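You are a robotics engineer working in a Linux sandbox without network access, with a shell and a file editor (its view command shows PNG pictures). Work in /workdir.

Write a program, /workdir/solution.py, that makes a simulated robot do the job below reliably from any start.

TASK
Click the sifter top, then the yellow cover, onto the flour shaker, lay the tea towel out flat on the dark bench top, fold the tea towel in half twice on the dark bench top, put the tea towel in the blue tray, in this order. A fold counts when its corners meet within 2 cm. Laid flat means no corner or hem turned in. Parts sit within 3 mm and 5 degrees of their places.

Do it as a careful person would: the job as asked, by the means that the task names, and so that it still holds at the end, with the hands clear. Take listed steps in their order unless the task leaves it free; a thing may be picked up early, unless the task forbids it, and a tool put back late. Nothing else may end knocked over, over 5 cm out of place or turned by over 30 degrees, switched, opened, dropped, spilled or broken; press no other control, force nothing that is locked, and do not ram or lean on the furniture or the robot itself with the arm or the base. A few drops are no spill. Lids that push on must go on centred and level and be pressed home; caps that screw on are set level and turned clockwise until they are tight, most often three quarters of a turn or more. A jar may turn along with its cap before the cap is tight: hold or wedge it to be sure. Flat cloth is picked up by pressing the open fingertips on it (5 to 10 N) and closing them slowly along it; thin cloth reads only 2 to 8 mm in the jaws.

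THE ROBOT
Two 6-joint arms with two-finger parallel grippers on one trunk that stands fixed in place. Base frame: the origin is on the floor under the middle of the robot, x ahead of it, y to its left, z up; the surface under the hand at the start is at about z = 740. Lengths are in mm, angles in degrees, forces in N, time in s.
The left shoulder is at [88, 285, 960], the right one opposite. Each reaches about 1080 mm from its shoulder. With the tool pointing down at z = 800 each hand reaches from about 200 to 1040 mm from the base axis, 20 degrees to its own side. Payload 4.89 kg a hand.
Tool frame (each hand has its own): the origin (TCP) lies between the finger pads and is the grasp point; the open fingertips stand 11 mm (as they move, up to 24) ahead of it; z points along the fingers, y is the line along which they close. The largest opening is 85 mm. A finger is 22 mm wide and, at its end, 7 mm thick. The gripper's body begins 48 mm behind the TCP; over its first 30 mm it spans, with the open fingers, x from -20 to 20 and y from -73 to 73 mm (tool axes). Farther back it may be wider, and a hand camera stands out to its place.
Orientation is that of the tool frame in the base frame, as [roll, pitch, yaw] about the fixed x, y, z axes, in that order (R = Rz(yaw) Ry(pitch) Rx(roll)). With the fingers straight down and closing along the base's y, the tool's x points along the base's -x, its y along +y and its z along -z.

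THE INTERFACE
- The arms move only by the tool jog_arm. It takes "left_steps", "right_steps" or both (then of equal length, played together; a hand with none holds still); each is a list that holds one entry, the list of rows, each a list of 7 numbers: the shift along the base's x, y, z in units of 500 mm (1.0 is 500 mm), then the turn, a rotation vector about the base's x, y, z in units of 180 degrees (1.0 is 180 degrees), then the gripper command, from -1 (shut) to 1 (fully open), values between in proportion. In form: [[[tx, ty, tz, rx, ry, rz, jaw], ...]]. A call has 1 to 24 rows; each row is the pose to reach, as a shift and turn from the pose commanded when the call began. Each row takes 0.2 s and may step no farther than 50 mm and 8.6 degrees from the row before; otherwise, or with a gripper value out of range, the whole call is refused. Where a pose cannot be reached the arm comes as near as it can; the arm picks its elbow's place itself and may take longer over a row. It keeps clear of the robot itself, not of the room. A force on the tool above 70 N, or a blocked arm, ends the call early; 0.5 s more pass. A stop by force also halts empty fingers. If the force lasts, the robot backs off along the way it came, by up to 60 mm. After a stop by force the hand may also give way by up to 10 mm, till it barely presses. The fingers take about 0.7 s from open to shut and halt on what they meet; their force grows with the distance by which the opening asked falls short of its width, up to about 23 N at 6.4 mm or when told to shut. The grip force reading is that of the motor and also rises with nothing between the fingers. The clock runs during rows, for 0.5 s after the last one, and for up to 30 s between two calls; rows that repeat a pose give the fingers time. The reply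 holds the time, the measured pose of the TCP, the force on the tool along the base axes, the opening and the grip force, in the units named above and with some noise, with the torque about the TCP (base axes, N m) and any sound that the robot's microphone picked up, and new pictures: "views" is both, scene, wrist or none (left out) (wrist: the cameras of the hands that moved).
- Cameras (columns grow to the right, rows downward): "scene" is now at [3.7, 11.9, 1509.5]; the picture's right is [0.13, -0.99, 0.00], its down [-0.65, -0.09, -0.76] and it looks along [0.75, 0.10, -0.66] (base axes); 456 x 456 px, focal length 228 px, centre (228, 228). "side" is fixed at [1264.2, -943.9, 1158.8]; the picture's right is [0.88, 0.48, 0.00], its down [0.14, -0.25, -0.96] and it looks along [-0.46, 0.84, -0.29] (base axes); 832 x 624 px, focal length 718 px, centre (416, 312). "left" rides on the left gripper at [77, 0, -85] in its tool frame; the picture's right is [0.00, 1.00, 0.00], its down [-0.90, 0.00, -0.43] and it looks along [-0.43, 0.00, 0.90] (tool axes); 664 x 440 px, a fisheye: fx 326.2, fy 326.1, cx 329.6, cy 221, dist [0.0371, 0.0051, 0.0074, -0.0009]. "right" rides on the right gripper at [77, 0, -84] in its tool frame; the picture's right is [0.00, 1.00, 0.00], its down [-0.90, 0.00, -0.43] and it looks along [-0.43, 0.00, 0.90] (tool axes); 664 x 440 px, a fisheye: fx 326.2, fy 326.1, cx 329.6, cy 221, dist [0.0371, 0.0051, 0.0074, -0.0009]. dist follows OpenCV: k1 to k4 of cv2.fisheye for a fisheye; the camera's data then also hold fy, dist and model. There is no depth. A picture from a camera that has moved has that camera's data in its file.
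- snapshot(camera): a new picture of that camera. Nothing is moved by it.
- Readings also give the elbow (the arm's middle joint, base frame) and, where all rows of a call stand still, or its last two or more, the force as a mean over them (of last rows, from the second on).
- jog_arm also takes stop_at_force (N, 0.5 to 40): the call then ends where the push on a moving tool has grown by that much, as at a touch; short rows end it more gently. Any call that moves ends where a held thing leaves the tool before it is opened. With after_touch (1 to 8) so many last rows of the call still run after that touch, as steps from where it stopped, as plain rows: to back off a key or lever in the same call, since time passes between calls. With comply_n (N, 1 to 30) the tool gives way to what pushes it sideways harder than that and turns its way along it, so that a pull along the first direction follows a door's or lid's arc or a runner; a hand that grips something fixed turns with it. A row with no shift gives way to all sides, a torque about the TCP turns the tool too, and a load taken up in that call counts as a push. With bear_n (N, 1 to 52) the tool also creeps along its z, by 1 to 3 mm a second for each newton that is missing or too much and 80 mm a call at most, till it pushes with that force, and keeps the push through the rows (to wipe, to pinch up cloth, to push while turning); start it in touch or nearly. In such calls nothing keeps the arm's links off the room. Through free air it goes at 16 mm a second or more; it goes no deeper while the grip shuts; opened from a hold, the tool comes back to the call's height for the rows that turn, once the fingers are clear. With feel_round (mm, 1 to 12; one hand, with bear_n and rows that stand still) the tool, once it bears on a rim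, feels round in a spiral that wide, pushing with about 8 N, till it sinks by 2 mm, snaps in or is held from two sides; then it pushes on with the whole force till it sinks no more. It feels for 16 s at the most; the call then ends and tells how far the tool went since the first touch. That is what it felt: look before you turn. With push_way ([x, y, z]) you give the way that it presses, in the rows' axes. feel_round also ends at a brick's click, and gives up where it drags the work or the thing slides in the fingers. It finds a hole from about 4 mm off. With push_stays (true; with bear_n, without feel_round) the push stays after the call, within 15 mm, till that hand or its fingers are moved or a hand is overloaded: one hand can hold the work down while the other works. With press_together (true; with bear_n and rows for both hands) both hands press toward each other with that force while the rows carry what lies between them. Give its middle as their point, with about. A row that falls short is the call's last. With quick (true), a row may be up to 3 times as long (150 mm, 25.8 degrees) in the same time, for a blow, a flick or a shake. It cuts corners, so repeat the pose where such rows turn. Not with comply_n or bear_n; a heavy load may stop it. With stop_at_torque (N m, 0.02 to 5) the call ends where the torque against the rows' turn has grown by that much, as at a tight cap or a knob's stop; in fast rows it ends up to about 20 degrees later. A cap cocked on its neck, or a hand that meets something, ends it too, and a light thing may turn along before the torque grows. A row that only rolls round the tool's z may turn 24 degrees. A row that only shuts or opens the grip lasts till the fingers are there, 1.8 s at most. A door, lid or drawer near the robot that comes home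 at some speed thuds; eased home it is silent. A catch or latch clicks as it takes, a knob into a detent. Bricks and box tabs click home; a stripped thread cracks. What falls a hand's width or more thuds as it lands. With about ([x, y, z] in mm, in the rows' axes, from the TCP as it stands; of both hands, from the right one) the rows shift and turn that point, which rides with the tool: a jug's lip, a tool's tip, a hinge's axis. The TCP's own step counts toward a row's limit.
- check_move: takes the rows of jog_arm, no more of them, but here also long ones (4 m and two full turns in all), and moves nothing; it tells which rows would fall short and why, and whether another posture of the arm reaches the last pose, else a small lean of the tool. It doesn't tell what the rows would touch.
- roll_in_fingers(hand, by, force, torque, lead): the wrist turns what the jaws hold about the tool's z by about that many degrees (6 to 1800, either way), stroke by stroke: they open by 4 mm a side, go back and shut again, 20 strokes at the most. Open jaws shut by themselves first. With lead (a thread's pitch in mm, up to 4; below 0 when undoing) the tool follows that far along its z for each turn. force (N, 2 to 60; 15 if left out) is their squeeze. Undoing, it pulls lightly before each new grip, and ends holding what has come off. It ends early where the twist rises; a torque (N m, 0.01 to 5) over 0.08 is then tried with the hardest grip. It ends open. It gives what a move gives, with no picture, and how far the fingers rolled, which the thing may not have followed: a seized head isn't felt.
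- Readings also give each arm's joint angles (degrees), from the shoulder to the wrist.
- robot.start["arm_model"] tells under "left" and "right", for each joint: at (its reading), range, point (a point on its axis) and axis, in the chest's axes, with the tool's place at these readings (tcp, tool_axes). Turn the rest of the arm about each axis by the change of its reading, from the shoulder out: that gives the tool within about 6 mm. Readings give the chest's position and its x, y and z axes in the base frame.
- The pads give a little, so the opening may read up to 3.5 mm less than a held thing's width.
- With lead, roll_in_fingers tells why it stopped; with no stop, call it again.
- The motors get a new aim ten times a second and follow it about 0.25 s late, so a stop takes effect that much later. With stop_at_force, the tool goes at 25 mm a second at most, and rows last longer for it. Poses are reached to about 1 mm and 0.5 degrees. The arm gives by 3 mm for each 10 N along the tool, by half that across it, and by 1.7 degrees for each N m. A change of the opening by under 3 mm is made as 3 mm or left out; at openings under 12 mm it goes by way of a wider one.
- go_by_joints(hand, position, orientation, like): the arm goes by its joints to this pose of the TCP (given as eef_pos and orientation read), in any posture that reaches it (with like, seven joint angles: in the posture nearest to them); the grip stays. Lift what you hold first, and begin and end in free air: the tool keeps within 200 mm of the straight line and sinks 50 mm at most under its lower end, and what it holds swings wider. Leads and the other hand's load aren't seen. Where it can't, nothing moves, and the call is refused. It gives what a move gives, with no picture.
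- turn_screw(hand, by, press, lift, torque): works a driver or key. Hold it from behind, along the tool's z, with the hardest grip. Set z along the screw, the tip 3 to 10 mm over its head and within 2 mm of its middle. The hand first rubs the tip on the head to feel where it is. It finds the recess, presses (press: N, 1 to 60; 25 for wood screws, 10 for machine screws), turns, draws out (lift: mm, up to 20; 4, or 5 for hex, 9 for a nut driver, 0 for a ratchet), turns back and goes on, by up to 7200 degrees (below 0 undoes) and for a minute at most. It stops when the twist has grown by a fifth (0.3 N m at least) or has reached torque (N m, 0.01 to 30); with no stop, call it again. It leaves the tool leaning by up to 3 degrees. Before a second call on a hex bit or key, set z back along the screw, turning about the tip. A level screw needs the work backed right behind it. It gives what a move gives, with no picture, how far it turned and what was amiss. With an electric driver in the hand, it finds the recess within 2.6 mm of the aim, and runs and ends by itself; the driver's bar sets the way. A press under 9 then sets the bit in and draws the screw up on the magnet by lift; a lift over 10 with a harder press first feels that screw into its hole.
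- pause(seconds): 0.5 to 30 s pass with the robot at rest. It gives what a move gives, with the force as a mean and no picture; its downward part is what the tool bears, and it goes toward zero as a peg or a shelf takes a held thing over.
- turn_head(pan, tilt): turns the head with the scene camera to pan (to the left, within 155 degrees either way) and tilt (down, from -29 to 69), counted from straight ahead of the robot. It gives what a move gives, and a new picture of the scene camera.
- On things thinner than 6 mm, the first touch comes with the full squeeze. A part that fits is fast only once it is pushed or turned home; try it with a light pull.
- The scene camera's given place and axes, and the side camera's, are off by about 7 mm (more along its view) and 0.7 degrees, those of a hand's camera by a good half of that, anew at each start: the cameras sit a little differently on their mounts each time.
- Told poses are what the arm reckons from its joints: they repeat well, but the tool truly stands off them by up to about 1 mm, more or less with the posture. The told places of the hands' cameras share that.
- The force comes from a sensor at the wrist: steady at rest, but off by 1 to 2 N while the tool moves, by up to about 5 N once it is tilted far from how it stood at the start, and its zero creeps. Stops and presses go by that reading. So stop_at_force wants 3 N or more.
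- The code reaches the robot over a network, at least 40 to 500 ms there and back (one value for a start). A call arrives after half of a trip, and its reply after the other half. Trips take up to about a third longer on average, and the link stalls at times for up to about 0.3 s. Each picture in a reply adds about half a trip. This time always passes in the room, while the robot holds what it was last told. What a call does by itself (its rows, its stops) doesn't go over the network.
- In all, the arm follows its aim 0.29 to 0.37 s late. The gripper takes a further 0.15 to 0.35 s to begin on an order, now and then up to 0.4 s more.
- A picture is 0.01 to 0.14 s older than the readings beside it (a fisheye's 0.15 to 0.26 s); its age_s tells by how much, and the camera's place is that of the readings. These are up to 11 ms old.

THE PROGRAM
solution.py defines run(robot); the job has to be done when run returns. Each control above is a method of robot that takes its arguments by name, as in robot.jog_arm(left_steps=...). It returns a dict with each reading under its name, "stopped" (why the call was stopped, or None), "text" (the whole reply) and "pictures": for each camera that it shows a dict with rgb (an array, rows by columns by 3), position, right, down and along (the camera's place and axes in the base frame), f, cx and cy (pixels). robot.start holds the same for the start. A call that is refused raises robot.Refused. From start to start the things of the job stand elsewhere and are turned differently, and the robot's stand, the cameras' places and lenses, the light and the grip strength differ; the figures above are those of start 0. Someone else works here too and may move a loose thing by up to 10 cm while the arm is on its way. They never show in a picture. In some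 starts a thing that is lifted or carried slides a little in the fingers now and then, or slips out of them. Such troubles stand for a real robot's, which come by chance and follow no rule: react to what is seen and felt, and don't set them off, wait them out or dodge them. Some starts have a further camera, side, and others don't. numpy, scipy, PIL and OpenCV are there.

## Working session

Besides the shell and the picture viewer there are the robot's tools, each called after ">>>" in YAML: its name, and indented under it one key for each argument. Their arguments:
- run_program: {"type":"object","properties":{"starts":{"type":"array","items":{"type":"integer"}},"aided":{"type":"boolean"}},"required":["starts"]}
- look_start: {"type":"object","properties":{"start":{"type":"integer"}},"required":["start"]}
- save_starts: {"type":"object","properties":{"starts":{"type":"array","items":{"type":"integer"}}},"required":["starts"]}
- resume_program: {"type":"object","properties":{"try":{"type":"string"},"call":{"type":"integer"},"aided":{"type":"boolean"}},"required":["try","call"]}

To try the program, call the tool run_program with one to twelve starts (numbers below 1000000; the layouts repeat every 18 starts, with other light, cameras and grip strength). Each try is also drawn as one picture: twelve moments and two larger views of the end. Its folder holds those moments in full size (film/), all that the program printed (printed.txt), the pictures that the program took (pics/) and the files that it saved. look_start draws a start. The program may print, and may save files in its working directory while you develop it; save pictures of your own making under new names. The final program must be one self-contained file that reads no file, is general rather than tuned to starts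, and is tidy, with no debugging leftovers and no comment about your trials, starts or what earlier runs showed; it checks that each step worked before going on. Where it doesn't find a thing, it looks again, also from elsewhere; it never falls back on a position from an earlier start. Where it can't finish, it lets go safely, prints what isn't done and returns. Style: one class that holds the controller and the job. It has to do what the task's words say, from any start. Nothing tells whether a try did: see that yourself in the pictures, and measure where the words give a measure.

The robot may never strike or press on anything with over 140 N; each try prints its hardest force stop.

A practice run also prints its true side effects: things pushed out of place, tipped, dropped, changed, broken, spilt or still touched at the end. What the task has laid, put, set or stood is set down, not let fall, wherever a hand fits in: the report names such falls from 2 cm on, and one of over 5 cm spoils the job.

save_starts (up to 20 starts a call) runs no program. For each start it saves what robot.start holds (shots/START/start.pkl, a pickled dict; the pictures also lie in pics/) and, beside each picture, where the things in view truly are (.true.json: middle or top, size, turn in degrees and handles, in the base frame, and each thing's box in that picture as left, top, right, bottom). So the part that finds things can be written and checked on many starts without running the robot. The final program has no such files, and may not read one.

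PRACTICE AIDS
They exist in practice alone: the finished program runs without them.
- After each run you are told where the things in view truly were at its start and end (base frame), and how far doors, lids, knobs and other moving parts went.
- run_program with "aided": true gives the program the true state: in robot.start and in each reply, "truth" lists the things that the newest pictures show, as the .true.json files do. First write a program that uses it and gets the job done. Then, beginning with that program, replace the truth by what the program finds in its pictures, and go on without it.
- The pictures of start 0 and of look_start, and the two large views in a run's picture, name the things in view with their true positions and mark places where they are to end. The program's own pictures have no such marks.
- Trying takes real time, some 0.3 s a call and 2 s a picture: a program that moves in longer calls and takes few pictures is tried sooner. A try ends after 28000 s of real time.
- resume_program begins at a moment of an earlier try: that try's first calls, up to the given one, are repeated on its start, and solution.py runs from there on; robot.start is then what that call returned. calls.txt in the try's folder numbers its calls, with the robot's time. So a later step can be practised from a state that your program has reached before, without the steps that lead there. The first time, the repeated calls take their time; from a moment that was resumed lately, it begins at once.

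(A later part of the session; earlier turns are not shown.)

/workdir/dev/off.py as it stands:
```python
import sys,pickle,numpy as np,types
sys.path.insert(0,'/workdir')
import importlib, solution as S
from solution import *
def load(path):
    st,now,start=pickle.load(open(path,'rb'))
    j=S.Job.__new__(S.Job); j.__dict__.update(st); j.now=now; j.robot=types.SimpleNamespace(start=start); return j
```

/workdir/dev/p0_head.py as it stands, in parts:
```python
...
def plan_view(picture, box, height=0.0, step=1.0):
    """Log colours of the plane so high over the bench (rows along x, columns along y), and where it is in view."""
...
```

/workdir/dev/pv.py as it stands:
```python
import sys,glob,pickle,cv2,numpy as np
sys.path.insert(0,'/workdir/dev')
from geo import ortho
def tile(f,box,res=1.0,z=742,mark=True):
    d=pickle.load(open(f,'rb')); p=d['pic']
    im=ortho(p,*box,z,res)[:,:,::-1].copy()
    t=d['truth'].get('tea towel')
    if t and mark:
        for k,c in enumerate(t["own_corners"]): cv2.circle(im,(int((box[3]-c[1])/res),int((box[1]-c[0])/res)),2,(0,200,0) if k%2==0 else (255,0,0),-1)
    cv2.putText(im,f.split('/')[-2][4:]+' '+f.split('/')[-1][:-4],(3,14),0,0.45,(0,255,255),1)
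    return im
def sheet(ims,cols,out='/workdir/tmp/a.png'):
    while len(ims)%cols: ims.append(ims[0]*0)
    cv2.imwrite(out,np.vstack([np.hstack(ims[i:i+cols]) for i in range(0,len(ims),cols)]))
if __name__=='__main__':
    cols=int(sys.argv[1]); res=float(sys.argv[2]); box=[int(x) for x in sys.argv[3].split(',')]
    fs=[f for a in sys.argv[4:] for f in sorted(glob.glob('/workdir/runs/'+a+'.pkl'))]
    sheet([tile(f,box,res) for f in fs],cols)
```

```bash
cd /workdir/runs; d=$(ls -d 068*); cat $d/notes.txt; cut -c1-260 $d/log.txt | grep -v snapshot | head -32
```

```text
found {'sifter top': ([779.0, 508.0, 751.0], 180), 'shaker cover': ([672.0, 404.0, 747.0], 0)} True
turned {'sifter top': ([646.0, 100.0, 751.0], 0), 'shaker cover': ([672.0, 404.0, 747.0], 0)} False
cover turned {'sifter top': ([646.0, 100.0, 751.0], 0), 'shaker cover': ([646.0, -20.0, 747.0], 180)} False
cover turned {'sifter top': ([646.0, 100.0, 751.0], 0), 'shaker cover': ([646.0, -19.0, 747.0], 0)} False
1 t=32.4 locate>search_parts>travel {} | l [739.7, 445.3, 1080.4] F[0.1, -0.1, 0.0] w78.0 g0.1 
3 t=35.0 locate>search_parts>travel {} | l [740.7, 265.7, 1079.7] F[0.0, 0.0, 0.4] w78.0 g0.1 
5 t=38.5 locate>travel {} | l [823.8, 506.4, 895.7] F[0.3, 0.0, -0.1] w78.0 g0.0 
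7 t=40.5 take_part>locate>travel {} | l [824.8, 506.3, 895.7] F[-0.1, -0.2, 0.2] w78.0 g0.0 
9 t=43.0 turn_over>take_part>travel {} | l [779.9, 506.1, 835.9] F[-0.2, 0.1, 0.6] w78.0 g0.0 
11 t=47.3 turn_over>take_part {'stop_at_force': 8} | l [780.4, 505.9, 761.7] F[-0.1, 0.1, 0.0] w78.0 g0.0 
12 t=49.4 turn_over>take_part>set_jaws {} | l [780.4, 505.9, 762.0] F[-0.1, 0.2, 0.0] w58.8 g43.4 
13 t=52.8 turn_over>travel {} | l [646.0, 169.2, 982.9] F[-0.1, 0.3, -0.1] w58.8 g43.0 
14 t=56.6 turn_over {} | l [660.1, 186.4, 960.0] F[1.9, 1.8, 1.4] w58.8 g43.3 | r [562.2, 70.5, 959.7] F[9.1, 1.5, -3.2] w85.2 g0.1 
15 t=58.3 turn_over {} | r [616.5, 136.8, 960.8] F[8.3, 2.0, -2.7] w85.2 g0.1 
16 t=61.1 turn_over {'stop_at_force': 8} | r [645.3, 170.5, 960.0] F[8.7, 1.5, -3.5] w85.2 g0.0 
18 t=63.5 turn_over>set_jaws {} | r [645.1, 170.3, 960.5] F[9.2, 1.4, -2.8] w58.8 g43.0 
19 t=65.1 turn_over>let_go>set_jaws {} | l [660.0, 186.5, 959.8] F[1.8, 1.7, 1.9] w85.2 g0.0 
20 t=69.3 turn_over {} | l [695.7, 431.0, 1040.6] F[0.3, 0.0, 0.3] w85.2 g0.2 
22 t=73.7 let_part_go>put_part_back>travel {} | r [645.2, 100.0, 781.9] F[0.8, 0.5, 0.2] w58.8 g42.8 
23 t=75.7 let_part_go>put_part_back>set_down {'stop_at_force': 4} | r [645.3, 100.2, 761.1] F[0.9, 0.3, 1.9] w58.8 g43.2 ["stopped in row 6 (right hand): the force on the tool changed by as much as was asked; the commanded pose now lies on the row's line, as f
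24 t=77.1 set_down>let_go>set_jaws {} | r [645.3, 100.1, 761.1] F[1.2, 0.4, 0.6] w78.8 g0.1 
25 t=78.3 let_part_go>put_part_back>set_down {} | r [645.3, 99.9, 811.3] F[0.7, 0.5, -0.7] w78.8 g0.0 
26 t=79.8 let_part_go>let_go>set_jaws {} | r [645.3, 99.9, 811.2] F[0.9, 0.4, -0.7] w85.2 g0.1 
27 t=83.6 turn_over>let_part_go>travel {} | r [744.7, -365.9, 1090.0] F[1.0, 0.2, 0.4] w85.2 g0.1 
28 t=84.9 let_part_go>let_go>set_jaws {} | l [695.3, 430.5, 1040.1] F[0.0, 0.3, 0.0] w78.4 g0.1 
29 t=86.0 turn_over>let_part_go {} | l [695.3, 430.6, 1040.1] F[0.1, 0.3, 0.2] w78.4 g0.1 
30 t=89.3 locate>travel {} | l [690.3, 100.7, 895.6] F[0.0, 0.0, 0.6] w78.4 g0.0 
32 t=92.5 locate>travel {} | l [716.9, 402.1, 893.8] F[0.1, 0.1, 0.3] w78.4 g0.1 
34 t=94.5 take_part>locate>travel {} | l [716.8, 401.8, 893.9] F[0.1, 0.2, 0.2] w78.4 g0.2 
36 t=96.7 turn_over>take_part>travel {} | l [672.7, 402.9, 837.5] F[0.0, 0.4, 0.6] w73.2 g0.0 
38 t=101.2 turn_over>take_part {'stop_at_force': 8} | l [671.5, 402.0, 762.3] F[-0.2, 0.2, 0.6] w73.2 g0.1 
39 t=103.2 turn_over>take_part>set_jaws {} | l [671.5, 402.0, 762.4] F[-0.1, 0.1, 0.5] w54.8 g43.7 
40 t=106.2 turn_over>travel {} | l [644.4, 168.9, 982.2] F[0.6, 0.3, 0.0] w54.8 g43.7 
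41 t=110.6 turn_over {} | l [659.9, 186.8, 960.2] F[2.1, 1.9, 1.5] w54.8 g43.6 | r [556.3, 63.8, 960.6] F[9.2, 1.6, -2.7] w85.2 g0.1 
42 t=112.2 turn_over {} | r [611.1, 129.3, 959.1] F[9.1, 1.6, -3.0] w85.2 g0.0 
43 t=115.1 turn_over {'stop_at_force': 8} | r [639.9, 163.9, 959.5] F[9.3, 1.6, -3.1] w85.2 g0.1 
```

```bash
cd /workdir/dev; ls /workdir/runs/068_start61/*locate.pkl; cat > /tmp/t12.py <<'EOF'
import sys; sys.path.insert(0,'/workdir/dev')
from off import *
import glob
ims=[]
for f in sorted(glob.glob('/workdir/runs/068_start61/*_l_locate.pkl')+glob.glob('/workdir/runs/068_start61/*_l_take_part.pkl'))+['/workdir/runs/067_start55/039_l_locate.pkl','/workdir/runs/067_start55/041_l_take_part.pkl']:
    d=pickle.load(open(f,'rb')); T=d['truth']
    n=min(('sifter top','shaker cover'),key=lambda n:np.linalg.norm(np.array(T[n]['centre'][:2])-d['pose'][0][:2])); c=T[n]['centre']
    col,_=plan_view(d['pic'],(c[0]-40,c[0]+40,c[1]-40,c[1]+40),T[n]['size'][2],0.3)
    im=(np.exp(col)-5).clip(0,255).astype(np.uint8)[::-1,::-1,::-1].copy(); cv2.putText(im,f.split('/')[-1][:12]+' %d'%T[n]['tilt'],(3,14),0,0.45,(0,255,255),1); ims.append(im)
from pv import sheet
sheet(ims,6)
EOF
python3 /tmp/t12.py
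```

```text
/workdir/runs/068_start61/006_l_locate.pkl
/workdir/runs/068_start61/008_l_locate.pkl
/workdir/runs/068_start61/031_l_locate.pkl
/workdir/runs/068_start61/033_l_locate.pkl
/workdir/runs/068_start61/035_l_locate.pkl
/workdir/runs/068_start61/058_l_locate.pkl
/workdir/runs/068_start61/060_l_locate.pkl
/workdir/runs/068_start61/083_l_locate.pkl
```

View /workdir/tmp/a.png

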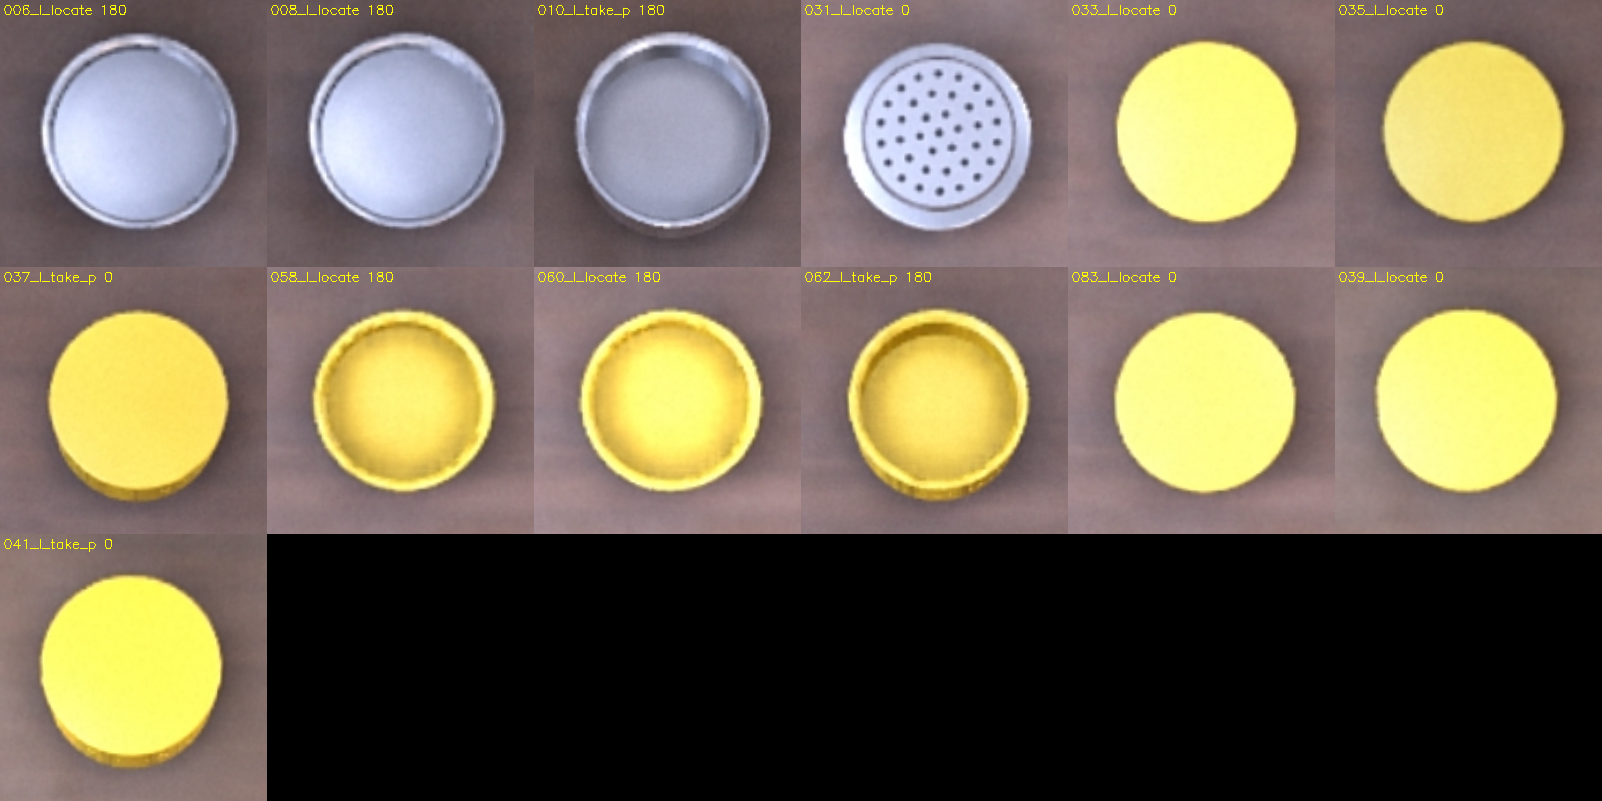

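```bash
cd /workdir/dev; ls; wc -l p*.py; cat p0_head.py
```

```text
an.py
an2.py
base.py
cal_test.py
corn.py
cz.py
cz2.py
devwrap.py
drapes.py
e1.py
e2.py
e3.py
e4.py
e5.py
e54.py
e55.py
e57.py
e58.py
e59.py
e6.py
e60.py
e61.py
e62.py
e64.py
e65.py
e7.py
ears.py
ed.py
f2stat.py
fake.py
flatstat.py
gain.py
geo.py
hem2.py
hem3.py
hem4.py
hem5.py
hemlab.py
mask1.py
mask2.py
mk.sh
mont.py
nn.py
notes.sh
off.py
ol.py
old
old_p4.py
ontop.py
p0_045.bak
p0_053.bak
p0_056.bak
p0_060.bak
p0_head.py
p0_sfold.bak
p1_motion.py
p2_vision.py
p3_038.bak
p3_lids.py
p4_038.bak
p4_045.bak
p4_053.bak
p4_056.bak
p4_060.bak
p4_sfold.bak
p4_towel.py
p5_job.py
pv.py
r0.py
r1.py
r10.py
r11.py
r12.py
r13.py
r14.py
r2.py
r3.py
r4.py
r5.py
r6.py
r7.py
r8.py
r9.py
raw.py
reach1.py
sh.py
skew.py
sol_old.py
sv.py
t1.py
t2.py
t_reach.py
trailstat.py
v2.sh
view.sh
  275 p0_head.py
  148 p1_motion.py
  161 p2_vision.py
  219 p3_lids.py
  445 p4_towel.py
   49 p5_job.py
   18 pv.py
 1315 total
"""Cap the flour shaker, then lay out, fold and put away the tea towel.

Lengths are in mm, angles in degrees, forces in N, all in the robot's base frame.
"""
import itertools

import cv2
import numpy as np
from scipy.optimize import least_squares
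from scipy.spatial.transform import Rotation

LEFT, RIGHT = HANDS = ("left", "right")
SIDE = {LEFT: 1, RIGHT: -1}
UP = np.array([0.0, 0.0, 1.0])
OPEN = 85.0                 # widest opening of the jaws
REACH_OF_TIPS = 24.0        # shut fingertips ahead of the TCP
BENCH_Z = 740.0
SILL_Z = 1045.0             # top of the window sill along the bench's left end
TRAY_HEIGHT = 30.0

# Round parts: size, and the brightness profile (radius, weight) across the edge of the top face.
PARTS = {
    "shaker": dict(height=88.0, radius=27.5, edge=((23.0, -0.5), (24.8, 1.0), (26.8, -0.5))),
    "sifter": dict(height=22.0, radius=30.0, edge=((21.3, 0.5), (23.2, -1.0), (25.2, 0.5))),
    "upturned sifter": dict(edge=((28.6, 1.0), (31.4, -1.0))),
    "cover": dict(height=14.0, radius=27.5, edge=((26.0, 1.0), (28.4, -1.0))),
}
SEATED_TOP = {"sifter": 102.0, "cover": 108.0}  # height of the shaker with this lid clicked on
TOWEL_SHORT, TOWEL_LONG = 315.0, 428.0
# Outline of the towel, flat and folded once and twice: bounds of its depth and width, largest misfit of a quadrangle.
NEAT_SHAPES = (((305, 325), (423, 445), 9), ((412, 448), (140, 166), 14), ((202, 228), (146, 170), 14))
GRIP_INSET = 20.0           # from the folded towel's sides to the middle of the fingers that take its end
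MOST_LAYS = 6               # by a hem, before the towel is shaken out afresh
MOST_LEEWAY = 5.0           # for the flat towel's outline once it has been smoothed
ONE_LAYER = 2.65            # a ridge of a single layer reads less than this in the jaws


def heading(degrees):
    """Level unit vector that points so many degrees to the left of straight ahead."""
    return np.array([np.cos(np.radians(degrees)), np.sin(np.radians(degrees)), 0.0])


def bearing(vector):
    return float(np.degrees(np.arctan2(vector[1], vector[0])))


def unit(vector):
    return np.asarray(vector, float) / max(np.linalg.norm(vector), 1e-9)


def at(point, height):
    """The point so high over the bench."""
    return np.array([point[0], point[1], BENCH_Z + height])


def fingers_down(yaw=0.0, lean=0.0, toward=None):
    """Tool pointing down, its camera looking along `yaw`, its tips leaning `toward` a bearing."""
    axis = np.cross(heading(yaw if toward is None else toward), UP)
    return Rotation.from_rotvec(np.radians(lean) * axis) * Rotation.from_euler("xyz", [180, 0, 180 + yaw], degrees=True)


def tip_reach(opening):
    """The fingertips swing back as the jaws open."""
    return REACH_OF_TIPS - 0.9 * (57.0 - np.sqrt(57.0 ** 2 - (opening / 2 - 4.6) ** 2))


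def hand_spheres(opening):
    """Fingers, knuckles, body, camera and plug of a hand as rows of x, y, z, radius in tool axes."""
    pairs = [(opening / 2 + 4, tip_reach(opening) - 10, 12), (opening / 2 + 10, -20, 18), (50, -62, 24)]
    return np.array([(0, side * y, z, r) for y, z, r in pairs for side in (-1, 1)]
                    + [(0, 0, -90, 42), (0, 0, -140, 45), (84, 0, -90, 24), (-52, 0, -105, 28)])


def camera_axes(picture):
    return np.array([picture["right"], picture["down"], picture["along"]], float)


def fisheye_gain(picture, angle):
    return 1 + sum(k * angle ** (2 * n + 2) for n, k in enumerate(picture["dist"]))


def to_pixels(picture, points):
    """Where points show in a hand camera's picture."""
    local = (np.asarray(points) - picture["position"]) @ camera_axes(picture).T
    radius = np.maximum(np.hypot(local[..., 0], local[..., 1]), 1e-6)
    angle = np.arctan2(radius, local[..., 2])
    scale = angle * fisheye_gain(picture, angle) / radius
    return np.stack([picture["cx"] + picture["f"] * scale * local[..., 0],
                     picture["cy"] + picture["fy"] * scale * local[..., 1]], -1)


def to_plane(picture, pixels, z):
    """Where the rays through pixels of a hand camera meet the level plane at z."""
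    offset = (pixels - [picture["cx"], picture["cy"]]) / [picture["f"], picture["fy"]]
    radius = angle = np.maximum(np.linalg.norm(offset, axis=1), 1e-9)
    for _ in range(6):
        angle = radius / fisheye_gain(picture, angle)
    rays = np.c_[offset * (np.sin(angle) / radius)[:, None], np.cos(angle)] @ camera_axes(picture)
    return picture["position"] + rays * ((z - picture["position"][2]) / rays[:, 2:])


def remounted(picture, error):
    """The picture with its camera shifted (mm) and turned (mrad) in its own axes."""
    axes = camera_axes(picture)
    right, down, along = Rotation.from_rotvec(error[3:] / 1000).as_matrix() @ axes
    return dict(picture, position=picture["position"] + error[:3] @ axes, right=right, down=down, along=along)


def clear_of_fingers(picture, position, rotation, opening, loaded=False):
    """Mask of the pixels that show the room, not the hand, its load or the lens's dark corners."""
    rows, columns = picture["rgb"].shape[:2]
    clear = cv2.circle(np.zeros((rows, columns), np.uint8), (columns // 2, rows // 2), 350, 1, -1)
    clear[:2] = clear[-55:] = clear[:, :3] = clear[:, -3:] = 0
    half, tip = opening / 2, tip_reach(opening) + 3
    profile = [(half - 3, tip), (half + 13, tip), (half + 36, -24), (80, -52), (10, -52), (half - 5, -25)]
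    shapes = [[(x, side * y, z) for x in (-14, 14) for y, z in profile] for side in (-1, 1)]
    if loaded:
        shapes.append([(x, y, z) for x in (-33, 33) for y in (-half, half) for z in (tip + 6, -8)])
    for shape in shapes:
        pixels = to_pixels(picture, position + rotation.apply(shape))
        cv2.fillConvexPoly(clear, cv2.convexHull(pixels.astype(np.int32)), 0)
    return clear


def plan_view(picture, box, height=0.0, step=1.0):
    """Log colours of the plane so high over the bench (rows along x, columns along y), and where it is in view."""
    x, y = np.meshgrid(np.arange(box[0], box[1], step), np.arange(box[2], box[3], step), indexing="ij")
    pixels = to_pixels(picture, np.stack([x, y, np.full_like(x, BENCH_Z + height)], -1)).astype(np.float32)
    u, v = pixels[..., 0], pixels[..., 1]
    colours = cv2.remap(np.log(picture["rgb"].astype(np.float32) + 5), u, v, cv2.INTER_LINEAR)
    return colours, cv2.remap(picture["clear"], u, v, cv2.INTER_NEAREST) > 0


def disc(radius):
    return cv2.getStructuringElement(cv2.MORPH_ELLIPSE, (2 * int(radius) + 1,) * 2)


def disc_mean(image, radius):
    kernel = disc(radius).astype(np.float32)
    return cv2.filter2D(image.astype(np.float32), -1, kernel / kernel.sum())


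def outlines(mask):
    """Outer contours of a plan view's mask as arrays of row, column; the largest first."""
    found = cv2.findContours(mask.astype(np.uint8), cv2.RETR_EXTERNAL, cv2.CHAIN_APPROX_NONE)[0]
    return [c[:, 0, ::-1].astype(np.float32) for c in sorted(found, key=cv2.contourArea, reverse=True)]


def edges_at(outline, index):
    """Directions of the two edges that leave a point of an outline."""
    ring = np.roll(outline, -index, axis=0) - outline[index]
    return [unit(way[(np.linalg.norm(way, axis=1) > 45).argmax()]) for way in (ring, ring[::-1])]


def square_corners(outline):
    """Points of an outline at which two straight edges meet at a right angle."""
    corners = []
    for index in cv2.convexHull(outline.astype(np.float32), returnPoints=False)[:, 0]:
        edges, offsets = edges_at(outline, index), outline - outline[index]
        across = offsets[np.linalg.norm(offsets, axis=1) < 75] @ np.transpose([[-y, x] for x, y in edges])
        if abs(edges[0] @ edges[1]) < 0.3 and np.abs(across).min(1).max() < 6:
            corners.append(outline[index])
    return corners


def spot_on_cloth(outline, corner, along, inward, margin=15.0):
    """The place nearest to a corner, a finger's width inside its hem, that has cloth all round it."""
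    contour = outline.astype(np.float32)
    spots = [(a + abs(25 - b) / 2, corner + a * along + b * inward) for a in range(18, 90, 4) for b in range(1, 50, 4)]
    return min(spots, key=lambda spot: spot[0] + 10 * max(0, margin - cv2.pointPolygonTest(contour, spot[1], True)))[1]


def quadrangle(outline):
    """Corners of the four straight sides that fit an outline, anticlockwise from near right, and its largest misfit."""
    box = cv2.boxPoints(cv2.minAreaRect(outline.astype(np.float32))).astype(float)
    middle = box.mean(0)
    box = box[np.argsort([bearing(corner - middle) for corner in box])]
    normals, offsets = [], []
    for start, end in zip(box, np.roll(box, -1, axis=0)):
        along, inward = unit(end - start), middle - (start + end) / 2
        share = (outline - start) @ along / np.linalg.norm(end - start)
        side = outline[(np.abs(share - 0.5) < 0.4) & ((outline - start) @ inward < 0.6 * inward @ inward)]
        dx, dy, x, y = cv2.fitLine(side.astype(np.float32), cv2.DIST_HUBER, 0, 0.01, 0.01).ravel() \
            if len(side) > 10 else (*along, *start)
        normals.append([-dy, dx])
        offsets.append(dx * y - dy * x)
    corners = np.array([np.linalg.lstsq([normals[i - 1], normals[i]], [offsets[i - 1], offsets[i]], rcond=None)[0]
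                        for i in range(4)])
    border = np.linspace(corners, np.roll(corners, -1, axis=0), 30).reshape(-1, 2)
    return corners, np.linalg.norm(border[:, None] - outline, axis=2).min(1).max()


def side_lengths(corners):
    """Of the right, far, left and near side."""
    return np.linalg.norm(np.roll(corners, -1, axis=0) - corners, axis=1)


def times_folded(corners, misfit, slack=0.0):
    """0 for a towel that lies flat, 1 or 2 for one neatly folded so often, else None."""
    deep, wide = side_lengths(corners).reshape(2, 2).T
    for folds, (depth, width, most_misfit) in enumerate(NEAT_SHAPES):
        if all(low - slack < min(sides) and max(sides) < high + slack for sides, (low, high) in ((deep, depth), (wide, width))) \
                and misfit < most_misfit + slack:
            return folds
    return None


def skew(corners):
    """How far the far side is shifted to the left of the near side."""
    return (corners[1:3].mean(0) - corners[[0, 3]].mean(0)) @ unit(corners[2:].mean(0) - corners[:2].mean(0))


def share_shown(outline):
    """Area within an outline as a share of the flat towel's."""
    return cv2.contourArea(outline.astype(np.float32)) / (TOWEL_SHORT * TOWEL_LONG)


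def is_spread(corners):
    deep, wide = side_lengths(corners).reshape(2, 2).T
    return min(deep) > TOWEL_SHORT - 45 and max(abs(wide - TOWEL_LONG)) < 35


def weave_slant(picture, start, end, inward):
    """By how many degrees the checks just inside a line run askew to it, a crumpled stretch counting for little."""
    along = np.linspace(start, end, int(np.linalg.norm(end - start) / 1.5))
    points = along[len(along) // 10:-len(along) // 10, None] + np.arange(6, 62, 1.5)[:, None] * inward
    pixels = to_pixels(picture, np.insert(points, 2, BENCH_Z + 3, axis=-1)).astype(np.float32)
    colours = cv2.remap(np.log(picture["rgb"].astype(np.float32) + 5), pixels[..., 0], pixels[..., 1], cv2.INTER_LINEAR)
    down, right = np.gradient(cv2.GaussianBlur(colours[..., 0] - colours[..., 1], (0, 0), 1.2))
    slope = (down + 1j * right)[3:-3, 3:-3]
    turns = [np.angle((part ** 4 / (np.abs(part) ** 3 + 1e-9)).sum(), deg=True) / 4 for part in np.array_split(slope, 6)]
    return np.abs(turns).clip(0, 15).mean()


def long_hems(picture, outline):
    """Long hems that lie on top and run across the bench, each as (flaw, right end, left end, way into the cloth)."""
    hull = cv2.approxPolyDP(cv2.convexHull(outline.astype(np.float32)), 4, True)[:, 0].astype(float)
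    hems = []
    for right, left in itertools.permutations(hull, 2):
        length, along = np.linalg.norm(left - right), unit(left - right)
        inward = np.array([along[1], -along[0]])
        inward *= np.sign(inward @ (outline.mean(0) - right))
        depths = (outline - right) @ inward
        if TOWEL_LONG - 75 < length < TOWEL_LONG + 20 and along[1] > 0.55 and np.ptp(depths) > 215 and depths.min() > -175:
            slant = weave_slant(picture, right, left, inward)
            if slant < 9:
                hems.append((slant + abs(length - TOWEL_LONG) / 20, right, left, inward))
    return hems


class Job:
    """The controller and the job. A step that goes wrong raises RuntimeError and is tried afresh."""

    def __init__(self, robot):
        self.robot = robot
        self.now = robot.start
        self.model = robot.start["arm_model"]
        self.aim = {hand: self.pose(hand) for hand in HANDS}
        self.jaw = {hand: OPEN for hand in HANDS}
        self.held = {}                                  # hand -> least opening while it has its load
        self.mount_error = {hand: np.zeros(6) for hand in HANDS}
        self.front = self.left_end = None               # the bench's edges
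        self.tray = None                                # corners of the tray's rim
        self.places = {}                                # part -> where it was last seen
        self.lids_on = []
        self.snaps = 0                                  # heard since the last lid was picked up
        self.in_hand = None                             # the part that the left hand took last
        self.put_back = None                            # where to set it down: its foot, the TCP's offset, the tool
        self.upturned = False                           # whether the part last seen lies on its top
        self.shaker_home = None                         # set while the shaker stands aside
        self.folds = None                               # how often the towel is folded since it lay flat
        self.lays = 0                                   # how often it was laid by a hem since it was shaken out
        self.last_step = None                           # what was last done to spread it
        self.leeway = 0.0                               # for its outline, which a raised corner or a ripple shortens
```

```bash
cd /workdir/dev; cat p3_lids.py
```

```text
    # ---------------------------------------------------------------- the bench and the shaker

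    def right_rest(self):
        """Pose from which the right hand sees the tray and is out of the left hand's way."""
        y = -260.0 if self.tray is None else self.tray[:, 1].mean() - 120
        return at((745, y), 350), fingers_down(15), OPEN

    def survey(self):
        """Calibrate the hand cameras and find the bench, the tray and the three parts."""
        pictures, self.mount_error = [], {hand: np.zeros(6) for hand in HANDS}
        self.move({LEFT: (at((720, 430), 370), fingers_down(), OPEN),
                   RIGHT: (at((730, -40), 270), fingers_down(75), OPEN)}, rest=1)
        pictures += [self.picture(hand) for hand in HANDS]
        self.move({LEFT: (at((780, 330), 260), fingers_down(-80)), RIGHT: self.right_rest()}, rest=1)
        pictures += [self.picture(hand) for hand in HANDS]
        self.move({LEFT: (at((780, 290), 380), fingers_down())}, rest=1)
        pictures = self.calibrate(pictures + [self.picture(LEFT)])
        self.find_bench(pictures[0])
        if not self.find_tray(pictures[3]):
            self.search_tray()
        for name in ("cover", "shaker", "sifter"):
            self.note_place(name, self.spot_part(name, pictures[0::4]))
        return True

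    def search_tray(self):
        position, rotation, jaw = self.right_rest()
        for shift in ((0, 0, 0), (40, 90, 20), (-50, 60, 50), (40, -90, 20), (-50, -60, 50), (80, 0, 30)):
            goal = position + shift
            self.travel({RIGHT: (goal, self.leaning_to_reach(RIGHT, goal, 15), jaw)}, 150)
            if self.find_tray(self.picture(RIGHT)):
                return
        raise RuntimeError("the tray is not to be seen")

    def note_place(self, name, place):
        if place is None:
            self.places.pop(name, None)
        else:
            self.places[name] = place

    def search_parts(self, attempt):
        """Look over the bench afresh, from other places each time."""
        x = (740, 800, 700)[attempt % 3]
        pictures = []
        for y in (self.left_end - 250, self.left_end - (430, 400, 600)[attempt % 3]):
            self.travel({LEFT: (at((x, y), 340), self.leaning_to_reach(LEFT, at((x, y), 340), 0))}, 180)
            pictures.append(self.picture(LEFT))
        loose = [name for name in ("cover", "shaker", "sifter") if name not in self.lids_on and name != self.carried()]
        self.places = {}
        for name in loose:
            self.note_place(name, self.spot_part(name, pictures))

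    def carried(self):
        return self.in_hand if LEFT in self.held else None

    def viewing_pose(self, name, yaw):
        """Pose of the left hand with a part close under its camera, leaning as little as its reach allows."""
        top = at(self.places[name], self.height_of(name))
        for lean, turn in itertools.product(range(0, 45, 4), (0, 35, 70)):
            rotation = fingers_down(yaw, lean, bearing(top - self.shoulder(LEFT)) + turn)
            position = top - rotation.apply([45, 0, 150 - 0.75 * self.height_of(name)])
            if all(self.reaches(LEFT, position + lift * UP, rotation) for lift in (0, 25)):
                return position, rotation
        raise RuntimeError(f"the {name} is out of reach")

    def locate(self, name, yaw=0.0):
        """Exact place of a part, seen from close above it."""
        for attempt in range(4):
            if name in self.places:
                self.travel({LEFT: self.viewing_pose(name, yaw)}, 155)
                picture = self.picture(LEFT)
                place = self.fit_part(picture, name, 15.0)
                if place is not None:
                    self.places[name] = place
                    return place
            self.search_parts(attempt)
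        raise RuntimeError(f"the {name} is not to be seen")

    def choose_grip(self, stations, opening, ignore):
        """Yaw and lean of the left hand that suit all the TCP stations: in reach and clear of the other parts."""
        best, least = None, np.inf
        for lean in (0, 8, -8, 16, -16, 22, -22, 28, -28, 34, -34):
            for yaw in range(-120, 121, 15):
                rotation = fingers_down(yaw, lean)
                gap = min(self.clearance(station, rotation, opening, ignore) for station in stations)
                cost = abs(lean) + 0.03 * abs(yaw) + 3 * max(0, 18 - gap)
                if cost < least and all(self.reaches(LEFT, station + lift * UP, rotation)
                                        for station in stations for lift in (0, 70)):
                    best, least = (yaw, lean), cost
        if best is None:
            raise RuntimeError("no grip is in reach")
        return best

    def take_part(self, name, tip_height, goal):
        """Grip a part in a way that suits its goal too; gives the TCP's offset from its foot, and the hand's yaw."""
        width = 2 * PARTS["sifter" if name == "shaker" else name]["radius"]
        wide = width + 18
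        for _ in range(4):
            place = self.locate(name)
            yaw, lean = self.choose_grip([foot + (tip_height + tip_reach(width)) * UP for foot in (place, goal)],
                                         wide, (name,))
            rotation = fingers_down(yaw, lean)
            offset = (tip_height + 11 * np.sin(np.radians(abs(lean)))) * UP - rotation.apply([0, 0, tip_reach(width)])
            self.travel({LEFT: (place + offset + 75 * UP, rotation, wide)}, 155)
            place = self.fit_part(self.picture(LEFT), name, 6.0)
            if place is None:
                continue
            self.places[name] = place
            if not self.move({LEFT: [(place + offset + 45 * UP,), (place + offset,)]}, step=15, rest=1, stop_at_force=8):
                continue
            self.set_jaws({LEFT: [0]})
            if abs(self.opening(LEFT) - width + 1.5) < 3.5:
                self.held[LEFT], self.in_hand = width - 8, name
                self.put_back = self.places.pop(name), self.pose(LEFT)[0] - place, rotation
                return self.pose(LEFT)[0] - place, yaw
            self.let_go({LEFT: wide})
        raise RuntimeError(f"the {name} could not be gripped")

    def set_down(self, hand, foot, offset):
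        """Lower the part in a hand until the bench bears it, and leave it there."""
        self.move({hand: (foot + offset - 12 * UP,)}, step=6, stop_at_force=4)
        self.places[self.in_hand] = foot
        self.let_go({hand: 78})
        self.move({hand: (self.aim[hand][0] + 50 * UP,)})

    def turn_over(self, name):
        """Hold a lid out on edge, take it from its other face with the right hand and set it down that way up."""
        width, height = 2 * PARTS[name]["radius"], PARTS[name]["height"]
        middle, axis, depth = at((self.front + 70, 170), 220), heading(50), height - 3 - tip_reach(width)
        offset, yaw = self.take_part(name, 3.0, self.places[name])
        grip, turn = self.aim[LEFT][1], fingers_down(50, -90) * fingers_down(yaw).inv()
        self.travel({LEFT: (middle + offset, fingers_down(50) * fingers_down(yaw).inv() * grip)}, 155, rest=0)
        self.move({LEFT: (middle + turn.apply(offset), turn * grip),
                   RIGHT: (middle + (depth - 130) * axis, fingers_down(-40, 90, 50), OPEN)}, step=30, rest=1)
        self.move({RIGHT: (middle + (depth - 45) * axis,)}, step=25)
        self.move({RIGHT: (middle + depth * axis,)}, step=10, rest=1, stop_at_force=8)
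        self.shot("met")
        self.set_jaws({RIGHT: [0]})
        if abs(self.opening(RIGHT) - width + 1.5) > 3.5:
            raise RuntimeError(f"the {name} could not be handed over")
        offset, rotation = (height - depth) * UP, fingers_down(-40)
        foot = max((at((self.front + 70, self.towel_side() + y), 0) for y in (170, 110, 230, 50)),
                   key=lambda foot: min(30, self.clearance(foot + offset, rotation, 78)))
        self.let_go({LEFT: OPEN})
        self.held[RIGHT], self.put_back = width - 8, (foot, offset, rotation)
        self.move({LEFT: [(self.aim[LEFT][0] - (turn * grip).apply([0, 0, 60]),), self.left_rest()]}, step=30)
        self.shot("over")
        self.let_part_go()

    def press(self, force, **options):
        self.move({LEFT: (None,)}, rest=2, bear_n=force, push_way=[0, 0, -1], **options)

    def seat_lid(self, name, offset, yaw):
        """Push the lid in the hand onto the shaker; True if it has snapped on or sits deep enough to let go."""
        rotation, seat = self.aim[LEFT][1], SEATED_TOP[name] - PARTS[name]["height"]
        for _ in range(3):
            self.move({LEFT: (at(self.aim[LEFT][0], max(self.aim[LEFT][0][2] - BENCH_Z, 155)),)})
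            foot = self.locate("shaker", yaw) + offset
            self.move({LEFT: (foot + (self.height_of("shaker") + 25) * UP, rotation)}, step=30, rest=1)
            if self.move({LEFT: (foot + (seat - 6) * UP,)}, step=5, stop_at_force=5):
                continue
            self.press(17)
            if not self.snaps and self.pose(LEFT)[0][2] > foot[2] + seat + 3:
                self.press(17, feel_round=6)
            return self.snaps > 0 or self.pose(LEFT)[0][2] < foot[2] + seat + 3
        return False

    def press_home(self, name):
        """Press on the middle of the lid with shut fingertips; True once it has been heard to snap."""
        rotation = self.aim[LEFT][1]
        top = at(self.places["shaker"], SEATED_TOP[name] + 3) - rotation.apply([0, 0, REACH_OF_TIPS])
        self.move({LEFT: (top + 30 * UP,)})
        self.set_jaws({LEFT: [0]})
        for force in (30, 45):
            touched = not self.move({LEFT: (top - 10 * UP,)}, step=5, stop_at_force=5)
            if touched:
                self.press(force)
            self.move({LEFT: (top + 35 * UP, rotation)})
            if self.snaps or not touched:
                break
        return touched and self.snaps > 0

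    def click_on(self, name):
        """Carry a lid to the shaker and click it on. One that slipped out right above it may only need the press."""
        shaker = self.places["shaker"] if "shaker" in self.places else self.locate("shaker")
        slipped = self.in_hand == name and name not in self.places and np.linalg.norm((self.aim[LEFT][0] - shaker)[:2]) < 35
        if not (slipped and self.press_home(name)):
            self.snaps = 0
            offset, yaw = self.take_part(name, 3.0, shaker + (SEATED_TOP[name] - PARTS[name]["height"]) * UP)
            if not self.seat_lid(name, offset, yaw):
                raise RuntimeError(f"the {name} did not go onto the shaker")
            self.let_go({LEFT: 78})
            if not self.press_home(name):
                raise RuntimeError(f"the {name} did not snap on")
        self.lids_on.append(name)
        return True

    def shift_shaker(self, goal):
        """Move the capped shaker just clear of the bench, round the left of the towel, without turning it."""
        offset, _ = self.take_part("shaker", 76.0, goal)
        start = self.pose(LEFT)[0] - offset
        bend = at(min(start, goal, key=lambda foot: foot[1]), 0) + [0, min(120, abs(goal[1] - start[1])), 0]
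        self.move({LEFT: [(foot + offset + 6 * UP,) for foot in (start, bend, goal)]}, step=30, rest=1)
        self.set_down(LEFT, goal, offset)

    def clear_bench(self):
        """Stand the shaker aside if it is where the towel needs room."""
        place = self.locate("shaker")
        if place[0] < 830 or place[1] < self.towel_side() + 570:
            if self.shaker_home is None:
                self.shaker_home = place
            self.shift_shaker(at((self.front + 350, self.left_end - 125), 0))
        return True

    def return_shaker(self):
        if self.shaker_home is not None and np.linalg.norm(self.locate("shaker") - self.shaker_home) > 15:
            self.shift_shaker(self.shaker_home)
            return False
        return True
```

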